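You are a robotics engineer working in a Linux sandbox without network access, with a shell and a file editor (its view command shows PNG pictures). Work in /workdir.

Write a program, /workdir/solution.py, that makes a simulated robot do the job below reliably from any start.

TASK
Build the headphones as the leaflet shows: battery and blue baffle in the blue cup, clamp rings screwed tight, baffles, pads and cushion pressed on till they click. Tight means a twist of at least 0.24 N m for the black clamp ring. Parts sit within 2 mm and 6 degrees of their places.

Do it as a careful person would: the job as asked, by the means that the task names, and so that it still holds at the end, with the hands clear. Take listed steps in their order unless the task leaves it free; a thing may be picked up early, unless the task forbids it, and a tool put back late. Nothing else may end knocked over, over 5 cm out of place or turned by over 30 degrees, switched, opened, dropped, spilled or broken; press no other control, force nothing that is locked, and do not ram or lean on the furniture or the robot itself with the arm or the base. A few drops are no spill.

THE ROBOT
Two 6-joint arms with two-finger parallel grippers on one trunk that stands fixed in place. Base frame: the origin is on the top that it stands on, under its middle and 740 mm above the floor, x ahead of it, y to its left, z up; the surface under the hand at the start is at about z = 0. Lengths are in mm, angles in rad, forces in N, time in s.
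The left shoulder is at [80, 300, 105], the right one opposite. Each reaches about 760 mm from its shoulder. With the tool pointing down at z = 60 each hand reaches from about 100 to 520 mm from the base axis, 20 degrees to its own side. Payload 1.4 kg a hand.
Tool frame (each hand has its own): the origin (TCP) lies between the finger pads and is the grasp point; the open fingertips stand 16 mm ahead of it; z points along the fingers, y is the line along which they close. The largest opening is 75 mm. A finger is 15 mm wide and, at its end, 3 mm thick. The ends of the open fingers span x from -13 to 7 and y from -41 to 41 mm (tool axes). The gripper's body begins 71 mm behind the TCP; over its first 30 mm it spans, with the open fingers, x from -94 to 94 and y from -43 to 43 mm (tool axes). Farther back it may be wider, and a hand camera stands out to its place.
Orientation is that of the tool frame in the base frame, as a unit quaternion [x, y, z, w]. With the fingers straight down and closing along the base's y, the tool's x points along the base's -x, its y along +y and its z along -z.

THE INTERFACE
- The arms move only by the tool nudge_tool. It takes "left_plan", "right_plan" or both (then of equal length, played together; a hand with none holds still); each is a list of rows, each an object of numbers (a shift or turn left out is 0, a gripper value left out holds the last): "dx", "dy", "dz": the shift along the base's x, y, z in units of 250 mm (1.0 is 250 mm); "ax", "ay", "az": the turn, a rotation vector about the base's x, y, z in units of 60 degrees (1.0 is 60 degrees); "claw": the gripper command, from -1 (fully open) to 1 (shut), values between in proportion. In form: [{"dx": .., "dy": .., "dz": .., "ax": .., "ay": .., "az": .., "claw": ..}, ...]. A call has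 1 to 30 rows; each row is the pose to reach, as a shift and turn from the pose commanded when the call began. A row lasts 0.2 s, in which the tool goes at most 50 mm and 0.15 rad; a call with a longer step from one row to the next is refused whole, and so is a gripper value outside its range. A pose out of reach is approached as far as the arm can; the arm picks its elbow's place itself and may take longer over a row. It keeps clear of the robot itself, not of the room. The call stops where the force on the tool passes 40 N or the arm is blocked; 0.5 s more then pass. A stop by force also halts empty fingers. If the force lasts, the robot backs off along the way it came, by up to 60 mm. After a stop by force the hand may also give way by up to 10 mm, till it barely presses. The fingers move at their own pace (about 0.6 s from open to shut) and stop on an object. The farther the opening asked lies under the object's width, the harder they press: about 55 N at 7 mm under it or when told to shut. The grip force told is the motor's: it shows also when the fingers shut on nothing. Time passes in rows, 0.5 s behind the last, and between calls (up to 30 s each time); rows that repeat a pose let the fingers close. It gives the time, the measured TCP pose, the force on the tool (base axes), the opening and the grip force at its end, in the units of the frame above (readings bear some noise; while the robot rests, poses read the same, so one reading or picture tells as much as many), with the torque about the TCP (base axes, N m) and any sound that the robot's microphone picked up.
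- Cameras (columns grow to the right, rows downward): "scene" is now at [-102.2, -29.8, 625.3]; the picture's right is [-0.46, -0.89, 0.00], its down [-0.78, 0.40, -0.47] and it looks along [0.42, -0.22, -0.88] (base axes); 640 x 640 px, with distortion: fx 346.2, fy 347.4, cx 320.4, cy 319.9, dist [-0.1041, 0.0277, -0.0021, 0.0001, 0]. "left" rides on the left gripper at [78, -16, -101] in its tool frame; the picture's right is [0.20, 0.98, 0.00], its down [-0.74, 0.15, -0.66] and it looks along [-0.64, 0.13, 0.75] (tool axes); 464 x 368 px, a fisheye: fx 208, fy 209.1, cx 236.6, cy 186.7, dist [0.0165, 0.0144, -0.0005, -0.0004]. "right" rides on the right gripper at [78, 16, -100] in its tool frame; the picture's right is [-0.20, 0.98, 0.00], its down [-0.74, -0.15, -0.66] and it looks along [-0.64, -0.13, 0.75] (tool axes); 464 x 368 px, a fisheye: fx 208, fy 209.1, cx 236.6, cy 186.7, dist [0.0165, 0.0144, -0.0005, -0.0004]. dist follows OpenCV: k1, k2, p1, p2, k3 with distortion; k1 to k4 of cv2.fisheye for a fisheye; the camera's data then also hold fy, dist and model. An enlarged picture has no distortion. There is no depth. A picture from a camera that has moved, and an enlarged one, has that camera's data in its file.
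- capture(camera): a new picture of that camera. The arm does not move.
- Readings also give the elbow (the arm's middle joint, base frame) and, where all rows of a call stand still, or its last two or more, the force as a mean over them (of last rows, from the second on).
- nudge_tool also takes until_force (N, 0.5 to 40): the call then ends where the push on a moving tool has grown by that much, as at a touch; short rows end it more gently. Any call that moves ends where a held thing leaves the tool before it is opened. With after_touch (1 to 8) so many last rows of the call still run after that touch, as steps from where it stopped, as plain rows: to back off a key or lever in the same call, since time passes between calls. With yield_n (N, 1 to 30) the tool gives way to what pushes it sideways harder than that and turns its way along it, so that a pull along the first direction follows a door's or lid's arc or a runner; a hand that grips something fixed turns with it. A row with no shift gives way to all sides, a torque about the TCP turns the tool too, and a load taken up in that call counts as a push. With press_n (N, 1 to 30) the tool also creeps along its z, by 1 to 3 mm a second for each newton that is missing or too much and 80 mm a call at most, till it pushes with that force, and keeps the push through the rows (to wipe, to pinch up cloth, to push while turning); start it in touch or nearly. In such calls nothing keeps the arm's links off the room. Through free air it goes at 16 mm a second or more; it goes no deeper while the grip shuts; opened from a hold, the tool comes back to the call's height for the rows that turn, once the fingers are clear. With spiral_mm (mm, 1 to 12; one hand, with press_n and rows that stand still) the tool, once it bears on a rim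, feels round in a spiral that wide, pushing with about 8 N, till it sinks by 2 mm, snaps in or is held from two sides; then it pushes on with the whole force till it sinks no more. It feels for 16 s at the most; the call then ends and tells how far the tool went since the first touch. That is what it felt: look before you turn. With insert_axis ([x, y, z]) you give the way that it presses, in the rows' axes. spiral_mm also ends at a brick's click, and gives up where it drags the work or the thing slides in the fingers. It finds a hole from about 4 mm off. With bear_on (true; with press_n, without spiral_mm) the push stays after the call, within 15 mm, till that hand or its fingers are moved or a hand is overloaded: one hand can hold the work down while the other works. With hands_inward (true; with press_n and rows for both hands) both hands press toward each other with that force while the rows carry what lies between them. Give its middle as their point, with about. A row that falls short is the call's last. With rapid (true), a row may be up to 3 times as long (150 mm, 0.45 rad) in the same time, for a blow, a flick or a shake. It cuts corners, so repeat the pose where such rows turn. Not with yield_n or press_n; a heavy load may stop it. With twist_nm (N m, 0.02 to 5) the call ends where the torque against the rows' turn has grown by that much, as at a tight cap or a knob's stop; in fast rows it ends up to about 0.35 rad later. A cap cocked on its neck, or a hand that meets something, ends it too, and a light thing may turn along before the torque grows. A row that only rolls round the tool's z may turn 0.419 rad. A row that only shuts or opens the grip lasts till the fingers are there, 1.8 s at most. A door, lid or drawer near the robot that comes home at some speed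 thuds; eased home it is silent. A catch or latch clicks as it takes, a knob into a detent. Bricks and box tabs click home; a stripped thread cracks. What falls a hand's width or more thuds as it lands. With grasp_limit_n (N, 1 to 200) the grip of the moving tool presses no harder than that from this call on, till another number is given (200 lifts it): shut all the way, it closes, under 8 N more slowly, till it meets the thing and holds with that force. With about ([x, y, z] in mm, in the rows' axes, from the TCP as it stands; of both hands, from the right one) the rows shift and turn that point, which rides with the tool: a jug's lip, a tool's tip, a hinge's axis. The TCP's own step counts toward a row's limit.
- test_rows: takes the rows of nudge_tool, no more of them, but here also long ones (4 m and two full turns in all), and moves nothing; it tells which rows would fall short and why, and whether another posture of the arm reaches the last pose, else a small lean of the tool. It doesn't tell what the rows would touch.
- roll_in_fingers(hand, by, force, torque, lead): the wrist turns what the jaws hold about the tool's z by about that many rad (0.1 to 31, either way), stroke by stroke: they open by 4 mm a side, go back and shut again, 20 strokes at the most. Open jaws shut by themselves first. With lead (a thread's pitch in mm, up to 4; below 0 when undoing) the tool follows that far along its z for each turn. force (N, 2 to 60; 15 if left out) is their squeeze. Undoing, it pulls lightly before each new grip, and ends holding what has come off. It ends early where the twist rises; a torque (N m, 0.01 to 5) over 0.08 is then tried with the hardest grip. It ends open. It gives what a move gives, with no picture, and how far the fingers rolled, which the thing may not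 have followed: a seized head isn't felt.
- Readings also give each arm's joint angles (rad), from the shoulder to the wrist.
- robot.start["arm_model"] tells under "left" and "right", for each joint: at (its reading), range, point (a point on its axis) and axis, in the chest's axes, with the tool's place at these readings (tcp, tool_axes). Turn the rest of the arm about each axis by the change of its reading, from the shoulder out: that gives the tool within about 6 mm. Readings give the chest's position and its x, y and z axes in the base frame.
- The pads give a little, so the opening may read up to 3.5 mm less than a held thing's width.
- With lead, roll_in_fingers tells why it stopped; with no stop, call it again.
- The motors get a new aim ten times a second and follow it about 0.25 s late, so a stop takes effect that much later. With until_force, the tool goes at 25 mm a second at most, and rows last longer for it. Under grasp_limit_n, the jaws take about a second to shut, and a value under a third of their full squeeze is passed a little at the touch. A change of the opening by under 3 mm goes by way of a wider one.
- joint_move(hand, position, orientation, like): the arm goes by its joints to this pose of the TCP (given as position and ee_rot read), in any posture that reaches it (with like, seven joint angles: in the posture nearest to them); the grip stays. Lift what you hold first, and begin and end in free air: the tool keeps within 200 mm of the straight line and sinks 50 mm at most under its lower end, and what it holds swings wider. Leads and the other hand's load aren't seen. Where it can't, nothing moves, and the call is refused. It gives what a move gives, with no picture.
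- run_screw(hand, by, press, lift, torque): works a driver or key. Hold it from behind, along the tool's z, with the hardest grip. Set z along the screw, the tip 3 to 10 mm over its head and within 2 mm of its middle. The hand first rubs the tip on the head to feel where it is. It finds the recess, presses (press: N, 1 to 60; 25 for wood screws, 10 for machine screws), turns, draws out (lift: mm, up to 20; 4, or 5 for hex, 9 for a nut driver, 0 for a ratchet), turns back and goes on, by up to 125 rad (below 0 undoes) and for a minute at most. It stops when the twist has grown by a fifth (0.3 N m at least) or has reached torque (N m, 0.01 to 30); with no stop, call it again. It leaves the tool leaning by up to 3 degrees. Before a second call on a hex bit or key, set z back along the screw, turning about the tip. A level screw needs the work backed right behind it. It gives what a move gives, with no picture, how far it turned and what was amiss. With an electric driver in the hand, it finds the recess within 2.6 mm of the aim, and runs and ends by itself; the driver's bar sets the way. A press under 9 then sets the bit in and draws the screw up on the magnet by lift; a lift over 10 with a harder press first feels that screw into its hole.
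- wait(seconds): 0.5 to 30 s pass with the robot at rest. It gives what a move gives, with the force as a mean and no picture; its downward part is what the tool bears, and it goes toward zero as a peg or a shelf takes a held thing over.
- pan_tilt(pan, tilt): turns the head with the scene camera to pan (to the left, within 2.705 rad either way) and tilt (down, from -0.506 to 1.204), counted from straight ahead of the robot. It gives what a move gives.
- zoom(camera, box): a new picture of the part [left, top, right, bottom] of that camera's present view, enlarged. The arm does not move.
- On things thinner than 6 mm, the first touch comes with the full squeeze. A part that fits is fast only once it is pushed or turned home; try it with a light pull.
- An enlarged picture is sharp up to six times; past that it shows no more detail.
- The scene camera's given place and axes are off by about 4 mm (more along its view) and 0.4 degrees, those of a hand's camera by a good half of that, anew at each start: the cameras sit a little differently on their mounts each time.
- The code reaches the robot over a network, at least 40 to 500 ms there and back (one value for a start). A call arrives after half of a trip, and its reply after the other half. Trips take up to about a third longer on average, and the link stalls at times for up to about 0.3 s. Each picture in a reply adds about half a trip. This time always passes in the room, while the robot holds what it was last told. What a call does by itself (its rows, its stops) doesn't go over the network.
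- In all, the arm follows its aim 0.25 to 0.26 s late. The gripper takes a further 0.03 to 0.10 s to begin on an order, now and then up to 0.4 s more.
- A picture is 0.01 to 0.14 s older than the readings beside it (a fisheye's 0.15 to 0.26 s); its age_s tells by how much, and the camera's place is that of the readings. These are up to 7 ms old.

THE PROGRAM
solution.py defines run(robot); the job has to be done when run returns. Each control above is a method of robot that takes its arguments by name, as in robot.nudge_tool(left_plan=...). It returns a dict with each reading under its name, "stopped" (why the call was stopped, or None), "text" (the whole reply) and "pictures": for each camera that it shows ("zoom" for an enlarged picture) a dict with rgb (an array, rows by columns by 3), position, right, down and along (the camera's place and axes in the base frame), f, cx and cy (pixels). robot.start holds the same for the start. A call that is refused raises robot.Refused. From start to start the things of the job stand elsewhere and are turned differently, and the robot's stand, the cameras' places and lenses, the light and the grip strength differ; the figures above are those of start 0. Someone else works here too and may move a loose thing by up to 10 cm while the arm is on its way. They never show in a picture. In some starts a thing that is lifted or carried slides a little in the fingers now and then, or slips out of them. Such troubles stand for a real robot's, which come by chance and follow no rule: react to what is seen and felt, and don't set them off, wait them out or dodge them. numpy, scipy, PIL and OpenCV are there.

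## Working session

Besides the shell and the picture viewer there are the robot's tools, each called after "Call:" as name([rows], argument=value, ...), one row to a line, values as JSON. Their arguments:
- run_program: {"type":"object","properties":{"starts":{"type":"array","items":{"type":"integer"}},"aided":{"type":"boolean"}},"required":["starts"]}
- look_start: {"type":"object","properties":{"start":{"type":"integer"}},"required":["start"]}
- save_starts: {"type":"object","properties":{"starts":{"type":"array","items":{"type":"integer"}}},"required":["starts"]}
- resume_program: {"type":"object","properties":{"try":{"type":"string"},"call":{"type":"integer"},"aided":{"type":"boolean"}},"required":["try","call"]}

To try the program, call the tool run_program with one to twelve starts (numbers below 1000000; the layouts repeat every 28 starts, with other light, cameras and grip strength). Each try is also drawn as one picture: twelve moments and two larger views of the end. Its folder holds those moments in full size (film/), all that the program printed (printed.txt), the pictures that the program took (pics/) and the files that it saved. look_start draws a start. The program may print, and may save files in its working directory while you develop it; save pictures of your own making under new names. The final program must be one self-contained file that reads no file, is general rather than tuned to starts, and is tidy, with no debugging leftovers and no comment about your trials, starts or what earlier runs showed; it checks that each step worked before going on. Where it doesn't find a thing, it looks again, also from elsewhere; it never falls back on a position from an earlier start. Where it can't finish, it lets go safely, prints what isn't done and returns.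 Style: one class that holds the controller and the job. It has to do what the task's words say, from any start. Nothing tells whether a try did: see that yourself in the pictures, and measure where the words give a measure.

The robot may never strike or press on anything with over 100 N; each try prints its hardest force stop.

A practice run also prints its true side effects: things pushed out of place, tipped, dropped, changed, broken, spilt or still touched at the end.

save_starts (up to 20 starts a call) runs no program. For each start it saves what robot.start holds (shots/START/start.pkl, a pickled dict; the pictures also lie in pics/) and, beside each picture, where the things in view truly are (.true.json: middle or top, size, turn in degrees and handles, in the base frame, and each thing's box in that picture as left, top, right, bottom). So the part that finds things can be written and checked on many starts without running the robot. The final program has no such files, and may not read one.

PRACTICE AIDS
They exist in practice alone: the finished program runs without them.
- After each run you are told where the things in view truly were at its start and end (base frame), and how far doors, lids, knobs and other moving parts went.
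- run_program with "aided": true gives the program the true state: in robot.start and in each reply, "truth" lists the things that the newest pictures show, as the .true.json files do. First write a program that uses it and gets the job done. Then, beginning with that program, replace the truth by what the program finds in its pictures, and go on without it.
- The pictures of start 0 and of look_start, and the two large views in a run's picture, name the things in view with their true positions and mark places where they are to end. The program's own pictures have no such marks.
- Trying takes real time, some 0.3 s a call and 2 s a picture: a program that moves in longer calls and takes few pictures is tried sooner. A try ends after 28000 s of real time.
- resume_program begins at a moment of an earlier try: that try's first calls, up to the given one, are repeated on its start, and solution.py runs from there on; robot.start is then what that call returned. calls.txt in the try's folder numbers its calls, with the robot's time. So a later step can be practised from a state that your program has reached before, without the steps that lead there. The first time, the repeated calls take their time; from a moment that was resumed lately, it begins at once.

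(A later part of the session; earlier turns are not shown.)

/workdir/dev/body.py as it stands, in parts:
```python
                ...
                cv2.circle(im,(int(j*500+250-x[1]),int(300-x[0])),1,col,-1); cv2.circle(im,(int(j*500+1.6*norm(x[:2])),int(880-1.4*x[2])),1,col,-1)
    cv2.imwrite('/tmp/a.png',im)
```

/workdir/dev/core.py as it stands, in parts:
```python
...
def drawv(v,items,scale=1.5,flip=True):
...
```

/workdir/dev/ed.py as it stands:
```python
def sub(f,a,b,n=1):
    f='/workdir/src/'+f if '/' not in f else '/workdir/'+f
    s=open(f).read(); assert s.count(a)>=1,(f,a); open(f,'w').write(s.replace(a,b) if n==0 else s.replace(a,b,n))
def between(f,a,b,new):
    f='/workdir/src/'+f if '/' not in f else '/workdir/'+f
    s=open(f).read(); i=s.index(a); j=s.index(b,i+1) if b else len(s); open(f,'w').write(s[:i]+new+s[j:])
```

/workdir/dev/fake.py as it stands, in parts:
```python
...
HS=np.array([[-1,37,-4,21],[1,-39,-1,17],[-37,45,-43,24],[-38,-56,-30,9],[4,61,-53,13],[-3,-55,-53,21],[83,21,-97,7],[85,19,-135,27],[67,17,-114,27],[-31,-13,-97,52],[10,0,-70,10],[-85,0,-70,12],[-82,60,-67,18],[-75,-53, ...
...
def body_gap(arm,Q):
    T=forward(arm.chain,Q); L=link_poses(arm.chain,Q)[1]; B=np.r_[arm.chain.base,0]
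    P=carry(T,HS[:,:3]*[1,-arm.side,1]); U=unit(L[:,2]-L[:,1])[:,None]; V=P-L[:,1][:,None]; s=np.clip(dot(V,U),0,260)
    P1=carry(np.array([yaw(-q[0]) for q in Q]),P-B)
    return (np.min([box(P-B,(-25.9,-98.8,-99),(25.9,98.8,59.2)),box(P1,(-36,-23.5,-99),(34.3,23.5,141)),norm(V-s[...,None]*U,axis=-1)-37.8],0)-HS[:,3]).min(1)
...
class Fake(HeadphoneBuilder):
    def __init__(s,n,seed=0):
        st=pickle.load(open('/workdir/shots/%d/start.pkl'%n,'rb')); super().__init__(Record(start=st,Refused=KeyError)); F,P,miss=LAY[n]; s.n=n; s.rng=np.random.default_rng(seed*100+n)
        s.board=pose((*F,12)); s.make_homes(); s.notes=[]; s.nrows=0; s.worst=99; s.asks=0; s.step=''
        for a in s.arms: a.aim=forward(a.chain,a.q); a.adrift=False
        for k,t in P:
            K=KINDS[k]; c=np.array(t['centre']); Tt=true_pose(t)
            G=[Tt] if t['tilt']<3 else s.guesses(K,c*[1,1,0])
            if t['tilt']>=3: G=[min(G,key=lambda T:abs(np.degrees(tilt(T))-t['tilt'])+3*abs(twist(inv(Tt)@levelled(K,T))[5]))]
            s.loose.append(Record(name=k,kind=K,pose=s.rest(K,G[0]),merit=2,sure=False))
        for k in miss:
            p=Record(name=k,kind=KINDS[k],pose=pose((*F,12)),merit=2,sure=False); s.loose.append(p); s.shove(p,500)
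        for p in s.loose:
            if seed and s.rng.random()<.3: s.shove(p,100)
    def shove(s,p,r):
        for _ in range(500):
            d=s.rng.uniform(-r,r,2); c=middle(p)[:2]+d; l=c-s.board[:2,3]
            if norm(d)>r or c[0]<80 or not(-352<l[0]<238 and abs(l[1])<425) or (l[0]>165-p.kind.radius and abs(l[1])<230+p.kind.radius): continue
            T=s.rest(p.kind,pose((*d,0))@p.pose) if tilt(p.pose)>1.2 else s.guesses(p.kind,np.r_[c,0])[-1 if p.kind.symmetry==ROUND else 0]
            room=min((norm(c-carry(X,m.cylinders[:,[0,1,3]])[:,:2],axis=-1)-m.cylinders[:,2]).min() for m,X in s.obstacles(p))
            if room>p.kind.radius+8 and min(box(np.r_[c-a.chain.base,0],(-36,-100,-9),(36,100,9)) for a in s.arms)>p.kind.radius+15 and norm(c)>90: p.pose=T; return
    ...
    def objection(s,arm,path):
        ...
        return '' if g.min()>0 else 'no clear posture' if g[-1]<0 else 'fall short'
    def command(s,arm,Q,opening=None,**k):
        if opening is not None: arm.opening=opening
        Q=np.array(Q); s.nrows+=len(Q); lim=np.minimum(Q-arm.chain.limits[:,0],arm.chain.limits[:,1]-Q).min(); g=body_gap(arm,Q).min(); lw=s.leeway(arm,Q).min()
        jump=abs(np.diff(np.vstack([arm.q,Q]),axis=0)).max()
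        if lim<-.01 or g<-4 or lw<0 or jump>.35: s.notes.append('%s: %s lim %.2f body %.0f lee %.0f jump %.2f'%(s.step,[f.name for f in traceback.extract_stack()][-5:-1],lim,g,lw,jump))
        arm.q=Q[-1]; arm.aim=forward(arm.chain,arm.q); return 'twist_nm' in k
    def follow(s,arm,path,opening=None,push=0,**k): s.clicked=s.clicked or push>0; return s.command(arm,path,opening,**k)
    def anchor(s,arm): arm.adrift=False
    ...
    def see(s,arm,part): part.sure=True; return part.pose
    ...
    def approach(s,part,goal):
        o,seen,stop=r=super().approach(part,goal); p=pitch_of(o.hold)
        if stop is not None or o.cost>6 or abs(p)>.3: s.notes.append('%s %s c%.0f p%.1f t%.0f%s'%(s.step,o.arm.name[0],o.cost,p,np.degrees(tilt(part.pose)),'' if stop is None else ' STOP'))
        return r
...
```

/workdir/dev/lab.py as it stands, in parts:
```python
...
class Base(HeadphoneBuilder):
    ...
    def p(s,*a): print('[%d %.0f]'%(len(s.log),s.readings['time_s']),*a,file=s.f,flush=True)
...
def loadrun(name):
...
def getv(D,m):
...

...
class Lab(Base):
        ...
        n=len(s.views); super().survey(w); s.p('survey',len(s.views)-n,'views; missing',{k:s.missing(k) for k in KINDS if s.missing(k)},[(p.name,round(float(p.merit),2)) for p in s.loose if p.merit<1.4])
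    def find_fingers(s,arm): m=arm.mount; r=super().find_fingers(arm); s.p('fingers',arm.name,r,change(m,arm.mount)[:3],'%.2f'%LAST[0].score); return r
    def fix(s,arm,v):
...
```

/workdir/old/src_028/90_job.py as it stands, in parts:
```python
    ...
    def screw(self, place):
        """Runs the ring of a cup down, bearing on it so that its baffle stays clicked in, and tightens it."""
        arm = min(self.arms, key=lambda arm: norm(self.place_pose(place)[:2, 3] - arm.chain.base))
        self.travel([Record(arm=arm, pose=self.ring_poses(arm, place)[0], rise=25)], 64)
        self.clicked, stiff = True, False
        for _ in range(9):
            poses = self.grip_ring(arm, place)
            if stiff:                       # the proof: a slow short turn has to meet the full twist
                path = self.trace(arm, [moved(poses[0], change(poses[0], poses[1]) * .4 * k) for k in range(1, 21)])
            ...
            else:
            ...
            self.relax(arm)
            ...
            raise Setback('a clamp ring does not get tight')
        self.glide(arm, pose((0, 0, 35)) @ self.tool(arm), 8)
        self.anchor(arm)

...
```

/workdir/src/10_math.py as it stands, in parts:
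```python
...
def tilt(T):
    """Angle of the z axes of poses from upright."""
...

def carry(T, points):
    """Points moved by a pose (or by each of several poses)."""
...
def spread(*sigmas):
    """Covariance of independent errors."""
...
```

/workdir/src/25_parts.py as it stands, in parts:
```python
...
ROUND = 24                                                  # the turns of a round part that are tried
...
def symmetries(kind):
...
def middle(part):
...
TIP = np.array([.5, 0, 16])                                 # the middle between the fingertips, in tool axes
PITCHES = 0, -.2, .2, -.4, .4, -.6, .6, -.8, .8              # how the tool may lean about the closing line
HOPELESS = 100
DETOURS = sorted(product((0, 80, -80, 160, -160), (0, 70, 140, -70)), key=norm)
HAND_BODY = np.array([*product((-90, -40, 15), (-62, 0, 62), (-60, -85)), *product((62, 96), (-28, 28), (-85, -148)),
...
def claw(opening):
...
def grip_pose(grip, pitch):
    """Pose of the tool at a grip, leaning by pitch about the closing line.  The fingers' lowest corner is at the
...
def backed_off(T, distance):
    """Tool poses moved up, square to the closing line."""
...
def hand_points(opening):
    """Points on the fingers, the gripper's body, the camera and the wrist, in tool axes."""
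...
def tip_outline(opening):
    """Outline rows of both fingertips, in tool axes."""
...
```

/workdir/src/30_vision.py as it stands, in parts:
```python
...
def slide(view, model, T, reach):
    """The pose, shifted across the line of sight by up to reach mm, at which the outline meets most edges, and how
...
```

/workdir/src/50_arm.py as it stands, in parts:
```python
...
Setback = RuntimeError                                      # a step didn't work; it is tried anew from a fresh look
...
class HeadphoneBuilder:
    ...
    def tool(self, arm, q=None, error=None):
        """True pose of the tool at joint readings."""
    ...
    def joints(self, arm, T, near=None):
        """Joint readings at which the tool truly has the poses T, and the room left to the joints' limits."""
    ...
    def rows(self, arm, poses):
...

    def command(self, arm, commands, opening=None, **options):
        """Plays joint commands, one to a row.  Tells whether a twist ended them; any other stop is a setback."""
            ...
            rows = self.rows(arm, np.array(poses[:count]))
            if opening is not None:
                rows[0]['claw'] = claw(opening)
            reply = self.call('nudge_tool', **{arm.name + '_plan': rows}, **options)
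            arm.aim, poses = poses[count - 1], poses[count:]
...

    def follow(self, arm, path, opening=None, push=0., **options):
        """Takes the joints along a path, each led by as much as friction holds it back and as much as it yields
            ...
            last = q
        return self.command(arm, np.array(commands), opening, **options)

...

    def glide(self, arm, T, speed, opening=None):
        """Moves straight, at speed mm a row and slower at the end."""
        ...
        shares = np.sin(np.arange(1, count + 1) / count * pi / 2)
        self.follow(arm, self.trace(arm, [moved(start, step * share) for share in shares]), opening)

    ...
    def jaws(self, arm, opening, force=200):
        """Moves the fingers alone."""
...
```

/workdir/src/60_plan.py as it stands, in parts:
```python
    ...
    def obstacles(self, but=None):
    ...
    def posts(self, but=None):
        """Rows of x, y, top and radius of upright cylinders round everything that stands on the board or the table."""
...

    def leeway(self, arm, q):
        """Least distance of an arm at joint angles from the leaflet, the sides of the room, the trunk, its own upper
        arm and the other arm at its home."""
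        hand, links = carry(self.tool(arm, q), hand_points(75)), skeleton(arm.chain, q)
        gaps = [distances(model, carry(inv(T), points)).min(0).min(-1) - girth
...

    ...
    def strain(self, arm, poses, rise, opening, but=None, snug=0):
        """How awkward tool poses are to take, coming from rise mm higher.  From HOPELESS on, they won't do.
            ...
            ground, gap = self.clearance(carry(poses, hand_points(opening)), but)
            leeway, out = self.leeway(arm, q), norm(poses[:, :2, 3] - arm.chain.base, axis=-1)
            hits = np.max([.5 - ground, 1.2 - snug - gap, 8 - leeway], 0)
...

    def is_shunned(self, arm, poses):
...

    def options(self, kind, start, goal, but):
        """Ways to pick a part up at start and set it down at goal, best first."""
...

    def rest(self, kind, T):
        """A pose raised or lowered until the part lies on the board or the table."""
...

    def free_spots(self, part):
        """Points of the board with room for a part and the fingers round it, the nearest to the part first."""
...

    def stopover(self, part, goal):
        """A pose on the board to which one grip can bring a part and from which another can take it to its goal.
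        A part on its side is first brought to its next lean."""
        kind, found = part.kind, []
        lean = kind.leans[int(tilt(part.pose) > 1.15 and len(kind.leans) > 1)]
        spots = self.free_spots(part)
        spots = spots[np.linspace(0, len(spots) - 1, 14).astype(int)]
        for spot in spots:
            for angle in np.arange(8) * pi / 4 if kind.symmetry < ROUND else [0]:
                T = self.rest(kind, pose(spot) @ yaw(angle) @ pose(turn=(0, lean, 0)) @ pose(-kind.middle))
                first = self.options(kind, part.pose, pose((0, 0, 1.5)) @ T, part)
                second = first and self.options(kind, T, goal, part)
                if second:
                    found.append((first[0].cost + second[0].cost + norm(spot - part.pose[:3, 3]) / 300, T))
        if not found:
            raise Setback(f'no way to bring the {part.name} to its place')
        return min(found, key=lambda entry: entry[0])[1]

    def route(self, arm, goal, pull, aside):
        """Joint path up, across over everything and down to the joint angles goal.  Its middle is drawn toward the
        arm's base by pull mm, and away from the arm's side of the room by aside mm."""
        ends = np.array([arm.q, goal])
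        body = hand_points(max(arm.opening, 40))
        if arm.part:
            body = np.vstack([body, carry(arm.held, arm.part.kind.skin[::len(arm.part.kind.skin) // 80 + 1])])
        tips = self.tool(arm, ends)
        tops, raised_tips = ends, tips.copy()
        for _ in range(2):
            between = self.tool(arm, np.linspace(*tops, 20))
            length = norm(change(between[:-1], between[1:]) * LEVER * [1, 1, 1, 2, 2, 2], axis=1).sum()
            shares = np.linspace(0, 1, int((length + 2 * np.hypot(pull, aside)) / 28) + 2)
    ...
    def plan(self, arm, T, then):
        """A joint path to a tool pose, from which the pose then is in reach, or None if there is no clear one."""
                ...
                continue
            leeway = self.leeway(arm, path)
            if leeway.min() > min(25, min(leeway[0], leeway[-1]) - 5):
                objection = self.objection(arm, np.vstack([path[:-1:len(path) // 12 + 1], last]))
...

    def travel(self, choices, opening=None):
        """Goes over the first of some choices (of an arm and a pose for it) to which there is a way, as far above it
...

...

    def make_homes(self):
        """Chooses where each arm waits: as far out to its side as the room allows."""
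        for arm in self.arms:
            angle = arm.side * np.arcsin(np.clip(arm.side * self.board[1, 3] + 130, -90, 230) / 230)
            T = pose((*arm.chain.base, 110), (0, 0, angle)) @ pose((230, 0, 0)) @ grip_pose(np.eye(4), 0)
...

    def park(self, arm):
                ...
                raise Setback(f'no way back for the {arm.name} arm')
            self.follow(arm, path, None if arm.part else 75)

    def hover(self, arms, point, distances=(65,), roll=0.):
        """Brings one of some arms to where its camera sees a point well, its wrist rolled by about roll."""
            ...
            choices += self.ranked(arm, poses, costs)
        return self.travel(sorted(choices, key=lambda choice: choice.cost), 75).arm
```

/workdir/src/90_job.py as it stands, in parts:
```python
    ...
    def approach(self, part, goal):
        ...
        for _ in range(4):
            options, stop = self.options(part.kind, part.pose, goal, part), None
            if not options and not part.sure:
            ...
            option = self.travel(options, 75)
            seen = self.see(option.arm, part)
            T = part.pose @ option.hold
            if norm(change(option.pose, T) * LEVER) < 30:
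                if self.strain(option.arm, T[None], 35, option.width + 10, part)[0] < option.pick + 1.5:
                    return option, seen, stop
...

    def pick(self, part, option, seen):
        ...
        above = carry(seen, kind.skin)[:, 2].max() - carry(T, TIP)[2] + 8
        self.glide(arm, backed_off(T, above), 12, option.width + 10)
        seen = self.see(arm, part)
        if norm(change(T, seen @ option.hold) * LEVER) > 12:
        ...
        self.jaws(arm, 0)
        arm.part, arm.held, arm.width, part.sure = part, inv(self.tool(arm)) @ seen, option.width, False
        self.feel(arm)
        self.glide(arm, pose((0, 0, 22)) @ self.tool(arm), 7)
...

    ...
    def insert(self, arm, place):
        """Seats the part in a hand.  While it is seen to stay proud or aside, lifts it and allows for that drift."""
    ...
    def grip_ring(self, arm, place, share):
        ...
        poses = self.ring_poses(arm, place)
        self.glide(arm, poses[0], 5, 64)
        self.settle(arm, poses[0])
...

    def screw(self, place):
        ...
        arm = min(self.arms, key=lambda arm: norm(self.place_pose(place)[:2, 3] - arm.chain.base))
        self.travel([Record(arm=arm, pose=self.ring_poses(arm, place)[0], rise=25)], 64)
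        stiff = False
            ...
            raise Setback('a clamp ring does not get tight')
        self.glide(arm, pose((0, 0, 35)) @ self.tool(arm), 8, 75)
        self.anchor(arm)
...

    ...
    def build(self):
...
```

```bash
cd /workdir/dev; cat > /tmp/e.py <<'E'
from ed import *
sub('60_plan.py','def leeway(self, arm, q):','def leeway(self, arm, q, opening):')
sub('60_plan.py','carry(self.tool(arm, q), hand_points(75)), skeleton','carry(self.tool(arm, q), hand_points(opening)), skeleton')
sub('60_plan.py','self.leeway(arm, q), norm','self.leeway(arm, q, opening), norm')
sub('60_plan.py','self.leeway(arm, path)','self.leeway(arm, path, arm.opening)')
between('60_plan.py','    def options','    def rest','''    def options(self, kind, start, goal, but, cants=(0,)):
        """Ways to pick a part up at start and set it down at goal, best first.  A cant tips the closing line while the
        fingers go round the part, which then tips with them as they shut."""
        turns, found = symmetries(kind), []
        pitches = np.repeat(PITCHES, len(turns))
        for arm, (grip, width), cant in product(self.arms, kind.grips, cants):
            if max(tilt(start @ grip), tilt(goal @ grip)) > 1.1:
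                continue
            holds = np.array([turn @ grip_pose(grip, pitch) for pitch in PITCHES for turn in turns])
            tip = pose(TIP, (cant, 0, 0)) @ pose(-TIP)
            picks = self.strain(arm, start @ holds @ tip, 35, width + 10, but)
            if picks.min() < HOPELESS:
                places = self.strain(arm, goal @ holds, kind.entry + 20, width + 3, but, 1)
                places = np.repeat(places.reshape(len(PITCHES), -1).min(1), len(turns)) + (pitches.clip(0) / .25) ** 2
                found += [Record(arm=arm, hold=hold, tip=tip, width=width, pick=pick, cost=pick + place + 30 * abs(cant),
                                 pose=start @ hold, rise=40, opening=width + 10)
                          for hold, pick, place in zip(holds @ tip, picks, places) if pick + place < HOPELESS]
        return sorted(found, key=lambda option: option.cost)

''')
between('60_plan.py','    def stopover','    def route','''    def stopover(self, part, goal):
        """The best pose on the board to which one grip can bring a part, for another to take it on toward its goal."""
        kind, found = part.kind, [Record(cost=np.inf, pose=None, options=[])]
        spots = self.free_spots(part)
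        spots = spots[np.linspace(0, len(spots) - 1, 14).astype(int)]
        angles = np.arange(8) * pi / 4 if kind.symmetry < ROUND else [0]
        leans = kind.leans[1:] if tilt(part.pose) > 1.15 and len(kind.leans) > 1 else [0]
        for cants, lean in product(((0,), CANTS), leans):
            for spot, angle in product(spots, angles) if len(found) == 1 else ():
                T = self.rest(kind, pose(spot) @ yaw(angle) @ pose(turn=(0, lean, 0)) @ pose(-kind.middle))
                first = self.options(kind, part.pose, pose((0, 0, 1.5)) @ T, part, cants)
                second = first and self.options(kind, T, goal if lean < 1.15 else pose((0, 0, 1.5)) @ T, part)
                if second:
                    cost = first[0].cost + second[0].cost + norm(spot - part.pose[:3, 3]) / 300
                    found.append(Record(cost=cost, pose=T, options=first))
        return min(found, key=lambda stop: stop.cost)

    def ways(self, part, goal):
        """The grips to take on a part, best first, and the stopover that they lead to (None: they lead to its goal).
        A part that lies askew or awkwardly is rather laid flat in a handy spot first, for a surer grip."""
        options = self.options(part.kind, part.pose, goal, part)
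        askew = abs(tilt(part.pose) - np.array(part.kind.leans)).min() > .15
        cost = options[0].cost + 10 * askew if options else np.inf
        if cost > 7:
            stop = self.stopover(part, goal)
            if stop.cost + 3 < cost:
                return stop.options, stop.pose
        return options, None

''')
sub('25_parts.py','HOPELESS = 100\n','CANTS = -.25, .25\nHOPELESS = 100\n')
between('60_plan.py','    def travel','    def make_homes','''    def travel(self, choices):
        """Goes over the first of some choices (of an arm, a pose for it and its fingers' opening) to which there is a
        way, as far above it as that choice's rise, and returns it."""
        for _, choice in zip(range(25), (choice for choice in choices if not self.is_shunned(choice.arm, choice.pose))):
            arm = choice.arm
            self.park(self.arms[arm.side > 0])
            if not arm.part and abs(arm.opening - choice.opening) > 3:
                self.jaws(arm, choice.opening)
            path = self.plan(arm, backed_off(choice.pose, choice.rise), choice.pose)
            if path is not None:
                self.follow(arm, path)
                return choice
            self.shunned.append((arm, choice.pose))
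        raise Setback('no way for the arm to get there')

    def ranked(self, arm, poses, costs, rise=0):
        return [Record(arm=arm, pose=poses[k], cost=costs[k], rise=rise, opening=75)
                for k in costs.argsort() if costs[k] < HOPELESS]

''')
sub('60_plan.py','key=lambda choice: choice.cost), 75).arm','key=lambda choice: choice.cost)).arm')
sub('60_plan.py','self.follow(arm, path, None if arm.part else 75)','self.follow(arm, path)')
between('90_job.py','            options, stop = self.options','            seen = self.see(option.arm','''            options, stop = self.ways(part, goal)
            if not options and not part.sure:
                self.see(self.hover(self.arms, middle(part), (65, 100)), part)
                continue
            option = self.travel(options)
''')
sub('90_job.py','''        self.glide(arm, backed_off(T, above), 12, option.width + 10)
''','''        self.glide(arm, backed_off(T, above), 12)
''')
sub('90_job.py','''        arm.part, arm.held, arm.width, part.sure = part, inv(self.tool(arm)) @ seen, option.width, False
''','''        arm.part, arm.held, arm.width, part.sure = part, option.tip @ inv(self.tool(arm)) @ seen, option.width, False
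''')
sub('90_job.py','35, option.width + 10, part)','35, option.opening, part)')
sub('90_job.py','[0], rise=25)], 64)','[0], rise=25, opening=64)])')
sub('90_job.py','self.glide(arm, poses[0], 5, 64)','self.glide(arm, poses[0], 5)')
sub('90_job.py','self.tool(arm), 8, 75)','self.tool(arm), 8)')
sub('50_arm.py','def glide(self, arm, T, speed, opening=None):','def glide(self, arm, T, speed):')
sub('50_arm.py','for share in shares]), opening)','for share in shares]))')
sub('50_arm.py','def follow(self, arm, path, opening=None, push=0., **options):','def follow(self, arm, path, push=0., **options):')
sub('50_arm.py','np.array(commands), opening, **options)','np.array(commands), **options)')
sub('50_arm.py','def command(self, arm, commands, opening=None, **options):','def command(self, arm, commands, **options):')
sub('50_arm.py','''            if opening is not None:
                rows[0]['claw'] = claw(opening)
''','')
sub('dev/fake.py','def command(s,arm,Q,opening=None,**k):\n        if opening is not None: arm.opening=opening','def command(s,arm,Q,**k):')
sub('dev/fake.py','def follow(s,arm,path,opening=None,push=0,**k): s.clicked=s.clicked or push>0; return s.command(arm,path,opening,**k)','def follow(s,arm,path,push=0,**k): s.clicked=s.clicked or push>0; return s.command(arm,path,**k)')
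sub('dev/fake.py','s.leeway(arm,Q)','s.leeway(arm,Q,arm.opening)')
sub('dev/fake.py','    P=carry(T,HS[:,:3]*[1,-arm.side,1]);','    H=HS[:,:3]*[1,-arm.side,1]; H[:6,1]-=np.sign(H[:6,1])*(75-arm.opening)/2*np.array([1,1,.5,.5,.5,.5]); P=carry(T,H);')
sub('dev/fake.py',"        for a in s.arms: a.aim=","        if seed: s.error[:30]=s.rng.multivariate_normal(np.zeros(30),s.doubt[:30,:30])*.9; s.make_homes()\n        for a in s.arms: a.aim=")
sub('dev/fake.py',"            room=min((norm(c-carry(X,m.cylinders[:,[0,1,3]])[:,:2],axis=-1)-m.cylinders[:,2]).min() for m,X in s.obstacles(p))","            X=s.posts(p); room=(norm(X[:,:2]-c,axis=1)-X[:,3]).min()")
sub('dev/fake.py',"'' if stop is None else ' STOP'))","('' if stop is None else ' STOP')+(' CANT' if abs(o.tip[1,2])>.1 else '')))")
sub('dev/fake.py',"if stop is not None or o.cost>6 or abs(p)>.3:","if abs(o.tip[1,2])>.1 or o.cost>10 or abs(p)>.5 and stop is None or part.name=='cushion':")
sub('dev/fake.py',"[f.name for f in traceback.extract_stack()][-5:-1]","'/'.join([f.name for f in traceback.extract_stack()][-5:-2])")
E
PYTHONPATH=. python3 /tmp/e.py; cat > fk <<'E'
#!/bin/bash
# fk seed layouts...
cd /workdir/dev; export OMP_NUM_THREADS=1 OPENBLAS_NUM_THREADS=1; s=$1; shift
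echo "$@" | tr ' ' '\n' | xargs -P 2 -n 1 python3 fake.py $s 2>&1 | sort -n | cut -c1-${W:-420}
E
chmod +x fk; ./fk 0 $(seq 0 27)
```

```text
0 OK [ 358. -235.] 22s rows 2091 asks 56 | cushion band r c1 p0.0 t0
1 OK [308.  65.] 28s rows 1933 asks 54 | cushion band r c0 p0.0 t0 STOP | cushion band l c7 p-0.2 t0
2 OK [358.  65.] 35s rows 1957 asks 58 | cushion band r c5 p0.0 t90 STOP | cushion band l c11 p0.2 t42
3 OK [ 358. -135.] 21s rows 1975 asks 54 | ring red r c11 p0.6 t20 STOP | cushion band r c4 p0.4 t20 STOP | cushion band r c2 p0.0 t0
4 OK [358.  65.] 25s rows 1806 asks 54 | cushion band r c2 p0.0 t0 STOP | cushion band l c10 p0.4 t0
5 OK [308. 215.] 66s rows 2385 asks 99 | red baffle red SETBACK no way for the arm to get there ['insert', 'bring'] | cushion band r c9 p0.0 t90 STOP | cushion band SETBACK no way for the arm to get there ['set_down', 'bring'] | cushion band r c6 p0.0 t90 STOP | cushion band l c7 p0.2 t42
6 OK [358.  15.] 34s rows 1845 asks 55 | cushion band r c1 p0.0 t0 STOP | cushion band r c10 p0.4 t0
7 OK [358. -35.] 18s rows 1792 asks 55 | cushion band r c6 p-0.2 t0
8 OK [358. -35.] 10s rows 1670 asks 51 | cushion band r c7 p-0.2 t0
9 OK [358. 165.] 23s rows 1966 asks 56 | module red: assemble/let_go/glide lim -0.04 body 153 lee 93 jump 0.04 | cushion band r c3 p0.2 t0 STOP | cushion band l c4 p0.2 t0
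10 OK [358. 165.] 23s rows 1987 asks 58 | cushion band r c3 p0.2 t0 STOP | cushion band l c5 p0.2 t0
11 OK [ 358. -235.] 28s rows 2064 asks 59 | felt blue r c16 p-0.8 t25 STOP | cushion band r c22 p0.0 t90 STOP | cushion band r c5 p0.0 t90 STOP | cushion band r c6 p0.2 t42
12 OK [358.  65.] 35s rows 1951 asks 58 | cushion band r c11 p0.0 t0 STOP CANT | cushion band l c9 p0.4 t0
13 OK [358.  65.] 21s rows 1681 asks 51 | cushion band r c16 p0.6 t0
14 OK [358.  65.] 38s rows 1814 asks 55 | cushion band r c5 p0.0 t90 STOP | cushion band r c18 p0.6 t42
15 OK [358. -35.] 19s rows 1761 asks 53 | cushion band r c8 p0.4 t0
16 FAIL [358. 165.] 63s rows 704 asks 36 | driver blue SETBACK no way for the arm to get there ['approach', 'approach']
17 OK [ 308. -285.] 55s rows 2166 asks 64 | module red SETBACK no way for the arm to get there ['approach', 'approach'] | cushion band r c8 p0.0 t84 STOP | cushion band r c5 p0.0 t90 STOP | cushion band r c4 p0.0 t42
18 OK [ 358. -235.] 16s rows 1842 asks 48 | cushion band r c15 p0.6 t0
19 OK [ 358. -235.] 11s rows 1807 asks 46 | cushion band r c4 p0.0 t0
20 OK [358. -35.] 12s rows 1700 asks 51 | cushion band r c7 p0.4 t0
21 OK [ 358. -135.] 52s rows 2119 asks 59 | module red SETBACK no way for the arm to get there ['approach', 'approach'] | module red r c14 p-0.4 t0 STOP CANT | cushion band r c5 p0.0 t93 STOP | cushion band r c6 p0.2 t42
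22 OK [358.  65.] 43s rows 1898 asks 56 | cushion band r c0 p0.0 t0 STOP | cushion band l c9 p-0.2 t0
23 OK [358. -35.] 26s rows 1685 asks 51 | cushion band r c7 p0.4 t0
24 OK [358.  65.] 45s rows 2025 asks 58 | cushion band r c0 p0.0 t0 STOP | cushion band l c7 p-0.2 t0
25 OK [358. 165.] 15s rows 1815 asks 54 | cushion band r c18 p0.6 t0 STOP | cushion band l c3 p0.2 t0
26 OK [358. 165.] 26s rows 1883 asks 57 | module red SETBACK no way for the arm to get there ['insert', 'bring'] | cushion band r c7 p0.0 t90 STOP | cushion band l c8 p0.2 t42
27 OK [358. 165.] 11s rows 1755 asks 52 | cushion band r c2 p0.2 t0 STOP | cushion band l c3 p0.2 t0
```

```bash
cd /workdir/dev; cat > /tmp/t.py <<'E'
import sys; sys.path.insert(0,'/workdir/dev')
from fake import *
class F2(Fake):
    def plan(s,arm,T,then):
        r=super().plan(arm,T,then)
        if r is None and s.k>0:
            s.k-=1; goal,room=s.joints(arm,T); print(s.n,s.step,arm.name,'from',s.tool(arm)[:3,3].round(),arm.q,'to',T[:3,3].round(),goal,'room %.2f'%room,'gap',body_gap(arm,np.array([goal,s.joints(arm,then,goal)[0]])))
            for pull,aside in DETOURS[:7]:
                P=s.route(arm,goal,pull,aside)
                if P is None: print('   ',pull,aside,None)
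                else: l=s.leeway(arm,P,arm.opening); print('   ',pull,aside,l[[0,l.argmin(),-1]].round(),l.argmin(),len(l),s.objection(arm,P),s.tool(arm,P[l.argmin()])[:3,3].round())
        return r
    def travel(s,ch):
        if not ch: print(s.n,s.step,'no choices',[f.name for f in traceback.extract_stack()][-4:-1],[(p.name,middle(p).round()) for p in s.loose if p.name in s.step])
        return super().travel(ch)
for n in map(int,sys.argv[2:]):
    b=F2(n,int(sys.argv[1])); b.k=3; b.build()
E
export OMP_NUM_THREADS=1 OPENBLAS_NUM_THREADS=1; (python3 /tmp/t.py 0 5 26 > /tmp/f0.txt &); python3 /tmp/t.py 0 16 21 | uniq; sleep 5; cat /tmp/f0.txt | uniq
```

```text
16 driver blue left from [288.  99. 101.] [ 0.73  0.29  1.58  1.26  1.57 -0.06] to [165. 325.  74.] [ 0.27 -0.57  2.46  1.22  1.8  -0.36] room 0.31 gap [-11.35 -17.24]
    0 0 [110.  11.  11.] 12 13 no clear posture [165. 325.  74.]
    0 70 [110.   0.  11.] 14 18 no clear posture [179. 295.  82.]
    0 -70 [110.  11.  11.] 17 18 no clear posture [165. 325.  74.]
    80 0 [110. -10.  11.] 11 18 no clear posture [151. 288.  85.]
    -80 0 [110.  11.  11.] 17 18 no clear posture [165. 325.  74.]
    80 70 [110. -10.  11.] 15 20 no clear posture [157. 281.  82.]
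    80 -70 [110.   1.  11.] 13 20 no clear posture [152. 338.  84.]
16 driver blue left from [288.  99. 101.] [ 0.73  0.29  1.58  1.26  1.57 -0.06] to [172. 339.  75.] [-0.42 -0.25  2.28  1.27  1.5  -0.06] room 0.27 gap [  0.31 -12.07]
    0 0 [110.  17.  17.] 18 19  [172. 339.  75.]
    0 70 [110.  17.  17.] 23 24  [172. 339.  75.]
    0 -70 [110.  17.  17.] 23 24  [172. 339.  75.]
    80 0 [110.   9.  17.] 16 25 fall short [168. 309.  85.]
    -80 0 [110.  17.  17.] 24 25  [172. 339.  75.]
    80 70 [110.   1.  17.] 19 27  [168. 278.  83.]
    80 -70 [110.   8.  17.] 20 27 fall short [168. 352.  82.]
16 driver blue left from [288.  99. 101.] [ 0.73  0.29  1.58  1.26  1.57 -0.06] to [168. 346.  74.] [-0.66 -0.17  2.27  1.3   1.36 -0.13] room 0.24 gap [-0.31 -9.64]
    0 0 [110.  15.  15.] 19 21 no clear posture [168. 346.  79.]
    0 70 [110.  15.  15.] 24 26 no clear posture [168. 346.  79.]
    0 -70 [110.  15.  15.] 24 26 no clear posture [168. 346.  79.]
    80 0 [110.   5.  15.] 18 27 no clear posture [164. 321.  84.]
    -80 0 [110.  15.  15.] 25 27 no clear posture [168. 346.  79.]
    80 70 [110.  -4.  15.] 20 29 no clear posture [164. 281.  84.]
    80 -70 [110.   8.  15.] 23 29 no clear posture [165. 357.  81.]
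16 driver blue no choices ['assemble', 'approach', 'approach'] [('driver', array([177., 335.,  15.]))]
Gave up, as no way for the arm to get there.  Not done: driver (blue), grille (blue), grille (red), ring (red), screw (red), ring (blue), screw (blue), pad (blue), pad (red), cushion (band)
21 module red right from [288. -68.  74.] [ 0.88  0.34  1.63  1.17  1.57 -0.69] to [ 139. -366.   62.] [-0.69 -0.05  2.28  1.31  1.57 -0.01] room 0.22 gap [ 0.67 -7.24]
    0 0 [144.  13.  14.] 29 31  [ 139. -366.   73.]
    0 70 [144.  13.  14.] 34 36  [ 139. -366.   73.]
    0 -70 [144.  13.  14.] 34 36  [ 139. -366.   72.]
    80 0 [144.  -2.  14.] 24 36 fall short [ 154. -335.   73.]
    -80 0 [144.  13.  14.] 34 36  [ 139. -366.   71.]
    80 70 [144.  -4.  14.] 27 38 fall short [ 150. -300.   73.]
    80 -70 [144.   6.  14.] 31 38  [ 144. -374.   72.]
The headphones are built.
5 module red left from [238. 281.  74.] [-0.14 -0.35  2.31  1.17  1.57  1.43] to [257. -15.  73.] [ 1.13  0.44  1.49  1.21  1.57 -1.23] room 0.32 gap [191.91 202.21]
    0 0 [72.  3.  3.] 44 46 no clear posture [257. -15.  73.]
    0 70 [72.  2.  3.] 45 51 no clear posture [267.  -2.  73.]
    0 -70 [72.  3.  3.] 49 51 no clear posture [257. -15.  73.]
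    80 0 [72.  3.  3.] 50 52 no clear posture [257. -15.  73.]
    -80 0 [72. -0.  3.] 46 52 no clear posture [273.  -1.  73.]
    80 70 [72.  3.  3.] 52 54 no clear posture [257. -15.  73.]
    80 -70 [72.  1.  3.] 19 54 no clear posture [192. 307.  74.]
5 module red left from [238. 281.  74.] [-0.14 -0.35  2.31  1.17  1.57  1.43] to [258. -14.  74.] [ 1.04  0.39  1.54  1.16  1.38 -1.32] room 0.37 gap [210.2  212.37]
    0 0 [72.  5.  6.] 43 46 no clear posture [260.  -8.  74.]
    0 70 [72.  2.  6.] 46 51 no clear posture [265.  -4.  74.]
    0 -70 [72.  6.  6.] 49 51 no clear posture [258. -14.  74.]
    80 0 [72.  6.  6.] 50 52 no clear posture [258. -14.  74.]
    -80 0 [72.  0.  6.] 47 52 no clear posture [269.  -4.  74.]
    80 70 [72.  6.  6.] 51 54 no clear posture [259.  -9.  74.]
    80 -70 [72.  0.  6.] 18 54 no clear posture [192. 304.  74.]
5 module red left from [238. 281.  74.] [-0.14 -0.35  2.31  1.17  1.57  1.43] to [256. -14.  74.] [1.01 0.37 1.57 1.01 1.61 0.22] room 0.53 gap [139.94 150.03]
    0 0 [72. -1. -1.] 29 30 no clear posture [256. -14.  74.]
    0 70 [72. -3. -1.] 32 35 no clear posture [259. -12.  74.]
    0 -70 [72. -1. -1.] 33 35 no clear posture [256. -14.  74.]
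    80 0 [72. -1. -1.] 34 36 no clear posture [256. -14.  74.]
    -80 0 [72. -3. -1.] 33 36 no clear posture [261. -12.  74.]
    80 70 [72. -1. -1.] 37 38 no clear posture [256. -14.  74.]
    80 -70 [72. -1. -1.] 37 38 no clear posture [256. -14.  74.]
The headphones are built.
26 module red left from [234. -56.  55.] [1.06 0.67 1.21 1.26 1.57 0.49] to [289.  99.  51.] [0.64 0.29 1.79 1.06 1.57 0.64] room 0.47 gap [149.45 151.3 ]
    0 0 [ 16.  11. 136.] 1 13  [234. -56.  76.]
    0 70 [ 16.  -2. 136.] 5 18 fall short [257. -69.  76.]
    0 -70 [ 16.  11. 136.] 1 18  [234. -56.  76.]
    80 0 [ 16.  11. 136.] 1 19  [234. -56.  76.]
    -80 0 [ 16.  -3. 136.] 6 19 fall short [296. -67.  76.]
    80 70 [ 16.  11. 136.] 1 21  [234. -56.  76.]
    80 -70 [ 16.  11. 136.] 1 21  [234. -56.  76.]
26 felt red left from [288.  99.  74.] [ 0.82  0.26  1.74  1.15  1.57 -0.75] to [  61. -116.   59.] [1.47 0.63 1.25 1.26 1.57 1.26] room 0.28 gap [196.16 213.36]
    0 0 [145.  -1.  37.] 15 21  [105. -88.  72.]
    0 70 [145.  12.  37.] 13 26  [178. -96.  72.]
    0 -70 [145. -16.  37.] 20 26  [ 94. -70.  71.]
    80 0 [145. -20.  37.] 21 27  [ 90. -69.  71.]
    -80 0 [145.  -2.  37.] 12 27 fall short [229. -83.  73.]
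    80 70 [145.  -4.  37.] 22 29  [ 95. -88.  71.]
    80 -70 [145. -24.  37.] 21 29  [103.  -9.  72.]
26 felt red left from [288.  99.  74.] [ 0.82  0.26  1.74  1.15  1.57 -0.75] to [  61. -116.   59.] [1.46 0.53 1.41 1.2  1.57 1.78] room 0.28 gap [206.58 220.66]
    0 0 [145.  -3.  32.] 17 26  [118. -69.  72.]
    0 70 [145.  15.  32.] 15 31  [173. -87.  73.]
    0 -70 [145. -20.  32.] 22 31  [105. -41.  72.]
    80 0 [145. -25.  32.] 22 31  [100. -36.  72.]
    -80 0 [145.  -6.  32.] 15 31 fall short [200. -92.  73.]
    80 70 [145.  -8.  32.] 22 33  [109. -63.  72.]
    80 -70 [145. -28.  32.] 25 33  [ 91. -25.  71.]
The headphones are built.
```

```bash
cd /workdir/dev; cat > /tmp/e.py <<'E'
from ed import *
sub('60_plan.py','+ 130, -90, 230)','+ 130, -30, 230)')
sub('60_plan.py','min(25, min(leeway[0], leeway[-1]) - 5)','min(20, min(leeway[0], leeway[-1]) - 6)')
sub('dev/fake.py',"or part.name=='cushion':","or part.name=='cushion' and o.cost>14:")
sub('dev/fake.py',"o.cost>10 or","o.cost>14 or")
E
PYTHONPATH=. python3 /tmp/e.py; ./fk 1 $(seq 0 27)
```

```text
Still running in the background as job /tmp/bash_jobs.1000/b9af92041618 (pid 2756).
```

```bash
cd /workdir; ls runs/029_start63/pics | wc -l; grep -H "fingers [lr]" runs/02[89]_*/log.txt | sed 's/runs.//; s/.log.txt//' | cut -c1-100; grep -h "stroke" runs/029_start56/log.txt runs/028_start48/log.txt | cut -c1-60 | awk '{printf "%s %s %s; ",$4,$5,$7} END{print ""}'
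```

```text
486
028_start36:[15 18] fingers left True [ 3.14 -0.71  1.82] 0.77
028_start36:[28 41] fingers right True [ 2.41  0.98 -2.29] 0.82
028_start41:[16 21] fingers left True [-0.57 -0.88 -1.82] 0.93
028_start41:[29 44] fingers right True [-0.   -1.85  3.39] 0.68
028_start46:[15 18] fingers left True [-1.12  1.39 -0.03] 0.78
028_start46:[27 39] fingers right True [ 2.52  0.82 -0.96] 0.96
028_start47:[15 18] fingers left False [0. 0. 0.] 0.55
028_start47:[18 21] fingers left True [-0.22  0.5   4.35] 0.83
028_start47:[30 40] fingers right True [2.22 1.34 0.89] 0.96
028_start48:[15 20] fingers left True [-1.86  2.73  2.52] 0.81
028_start48:[28 45] fingers right False [0. 0. 0.] 0.57
028_start48:[31 48] fingers right True [1.2  0.45 3.4 ] 0.91
028_start53:[15 21] fingers left True [-1.03 -0.56 -1.41] 0.96
028_start53:[28 43] fingers right True [-0.64 -1.17  0.69] 0.92
029_start56:[15 21] fingers left True [-1.92 -0.16  1.55] 0.73
029_start56:[36 50] fingers right True [-0.25 -2.38  6.07] 0.97
029_start58:[16 24] fingers left False [0. 0. 0.] 0.56
029_start58:[19 28] fingers left True [ 0.89 -1.08 -0.68] 0.96
029_start58:[35 55] fingers right False [0. 0. 0.] 0.43
029_start58:[38 58] fingers right False [0. 0. 0.] 0.55
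029_start58:[41 63] fingers right True [0.64 2.3  0.27] 0.85
029_start59:[15 17] fingers left True [ 0.78 -0.38 -1.76] 0.70
029_start59:[30 38] fingers right True [ 2.85  1.09 -2.  ] 0.96
029_start61:[15 22] fingers left True [0.23 2.89 0.92] 0.86
029_start61:[31 50] fingers right False [0. 0. 0.] 0.46
029_start61:[34 54] fingers right False [0. 0. 0.] 0.24
029_start61:[37 60] fingers right False [0. 0. 0.] 0.56
029_start61:[40 63] fingers right False [0. 0. 0.] 0.49
029_start61:[43 67] fingers right True [-4.58 -2.72  2.71] 0.68
029_start61:[47 71] fingers right True [-0.27 -0.26  0.81] 0.68
029_start63:[15 19] fingers left True [-0.32 -0.67  4.97] 0.68
029_start63:[34 46] fingers right False [0. 0. 0.] 0.60
029_start63:[37 50] fingers right True [-0.02  1.72  3.93] 0.97
029_start70:[16 23] fingers left True [ 1.76 -0.18  1.45] 0.61
029_start70:[32 49] fingers right True [ 0.54  2.06 -0.35] 0.69
0.4 False 2.23; 0.4 False 2.24; 0.4 False 2.24; 0.4 False 2.23; 0.4 False 2.22; 0.4 True 0.67; 0.35 False 0.67; 0.4 True 0.39; 0.35 True 0.26; 0.4 False 2.28; 0.4 False 2.28; 0.4 False 2.28; 0.4 False 2.29; 0.4 False 2.26; 0.4 True 0.53; 0.35 True 0.48; 0.4 False 2.32; 0.4 False 2.32; 0.4 False 2.33; 0.4 False 2.33; 0.4 False 2.30; 0.4 True 0.78; 0.35 True 0.02; 0.4 False -2.36; 0.4 False -2.36; 0.4 False -2.37; 0.4 False -2.36; 0.4 False -2.34; 0.4 True -0.47; 0.35 True -0.17; 
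```

```bash
cat /tmp/bash_jobs.1000/b9af92041618/stdout; cd /workdir/dev; cat > /tmp/t.py <<'E'
import sys; sys.path.insert(0,'/workdir/dev')
from lab import *
ims=[]
for run in '029_start61','029_start58','029_start70':
    D=loadrun(run)
    for m in D.views:
        if m['fn']=='find_fingers':
            v=getv(D,m); T=m['tool']; rows=tip_outline(75); start=slide(v,rows,T,8)[0]; f=fit(v,rows,start,spread(3,3,3,.003,.003,.003),(5,3,2,1.5),mean=T)
            im=drawv(v,[(rows,f.pose)],1); im=cv2.resize(im,(400,400)); cv2.putText(im,'%s %s %.2f'%(run[-2:],m['cam'],f.score),(5,20),0,.6,(255,255,0),2); ims.append(im)
ims=ims[:12]; cv2.imwrite('/tmp/a.png',np.vstack([np.hstack(ims[k:k+4]) for k in (0,4,8)])[...,::-1])
E
python3 /tmp/t.py
```

```text
0 OK [ 358. -235.] 28s rows 2052 asks 62 | 
1 OK [308.  65.] 28s rows 1892 asks 56 | 
2 OK [358.  65.] 34s rows 1939 asks 58 | 
3 FAIL [ 358. -135.] 63s rows 434 asks 22 | felt red SETBACK no way for the arm to get there ['approach', 'approach']
4 OK [358.  65.] 32s rows 1936 asks 58 | 
5 OK [308. 215.] 26s rows 2100 asks 56 | 
6 FAIL [358.  15.] 52s rows 943 asks 42 | battery blue r c27 p0.8 t0 | grille red SETBACK no way for the arm to get there ['approach', 'approach']
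7 OK [358. -35.] 27s rows 1899 asks 59 | driver red r c10 p-0.6 t0 | driver red SETBACK no way for the arm to get there ['insert', 'bring']
8 OK [358. -35.] 12s rows 1805 asks 53 | 
9 OK [358. 165.] 15s rows 1979 asks 54 | 
10 OK [358. 165.] 18s rows 1949 asks 58 | 
11 FAIL [ 358. -235.] 63s rows 993 asks 40 | felt blue r c16 p-0.8 t25 STOP | grille blue SETBACK no way for the arm to get there ['approach', 'approach']
12 OK [358.  65.] 31s rows 1858 asks 68 | cushion band r c11 p0.0 t0 STOP CANT
13 OK [358.  65.] 27s rows 1918 asks 56 | 
14 OK [358.  65.] 16s rows 1851 asks 53 | cushion band r c18 p0.6 t42
15 OK [358. -35.] 12s rows 1727 asks 51 | 
16 FAIL [358. 165.] 52s rows 816 asks 36 | grille blue SETBACK no way for the arm to get there ['approach', 'approach']
17 FAIL [ 308. -285.] 86s rows 1026 asks 40 | grille blue SETBACK no way for the arm to get there ['approach', 'approach']
18 FAIL [ 358. -235.] 71s rows 1151 asks 42 | grille red SETBACK no way for the arm to get there ['approach', 'approach']
19 FAIL [ 358. -235.] 56s rows 875 asks 36 | grille red SETBACK no way for the arm to get there ['approach', 'approach']
20 OK [358. -35.] 16s rows 1761 asks 53 | 
21 OK [ 358. -135.] 53s rows 1991 asks 56 | module red SETBACK no way for the arm to get there ['approach', 'approach'] | module red r c17 p-0.6 t0 STOP CANT
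22 OK [358.  65.] 40s rows 1929 asks 59 | cushion band SETBACK no way for the arm to get there ['approach', 'approach']
23 FAIL [358. -35.] 77s rows 1033 asks 44 | grille blue SETBACK no way for the arm to get there ['approach', 'approach']
24 FAIL [358.  65.] 66s rows 1001 asks 40 | grille blue SETBACK no way for the arm to get there ['approach', 'approach']
25 FAIL [358. 165.] 72s rows 1040 asks 43 | grille red SETBACK no way for the arm to get there ['approach', 'approach']
26 OK [358. 165.] 26s rows 1864 asks 67 | driver red: assemble/let_go/glide lim -0.06 body 60 lee 62 jump 0.06
27 FAIL [358. 165.] 277s rows 246 asks 18 | battery blue SETBACK no way for the arm to get there ['approach', 'approach']
```

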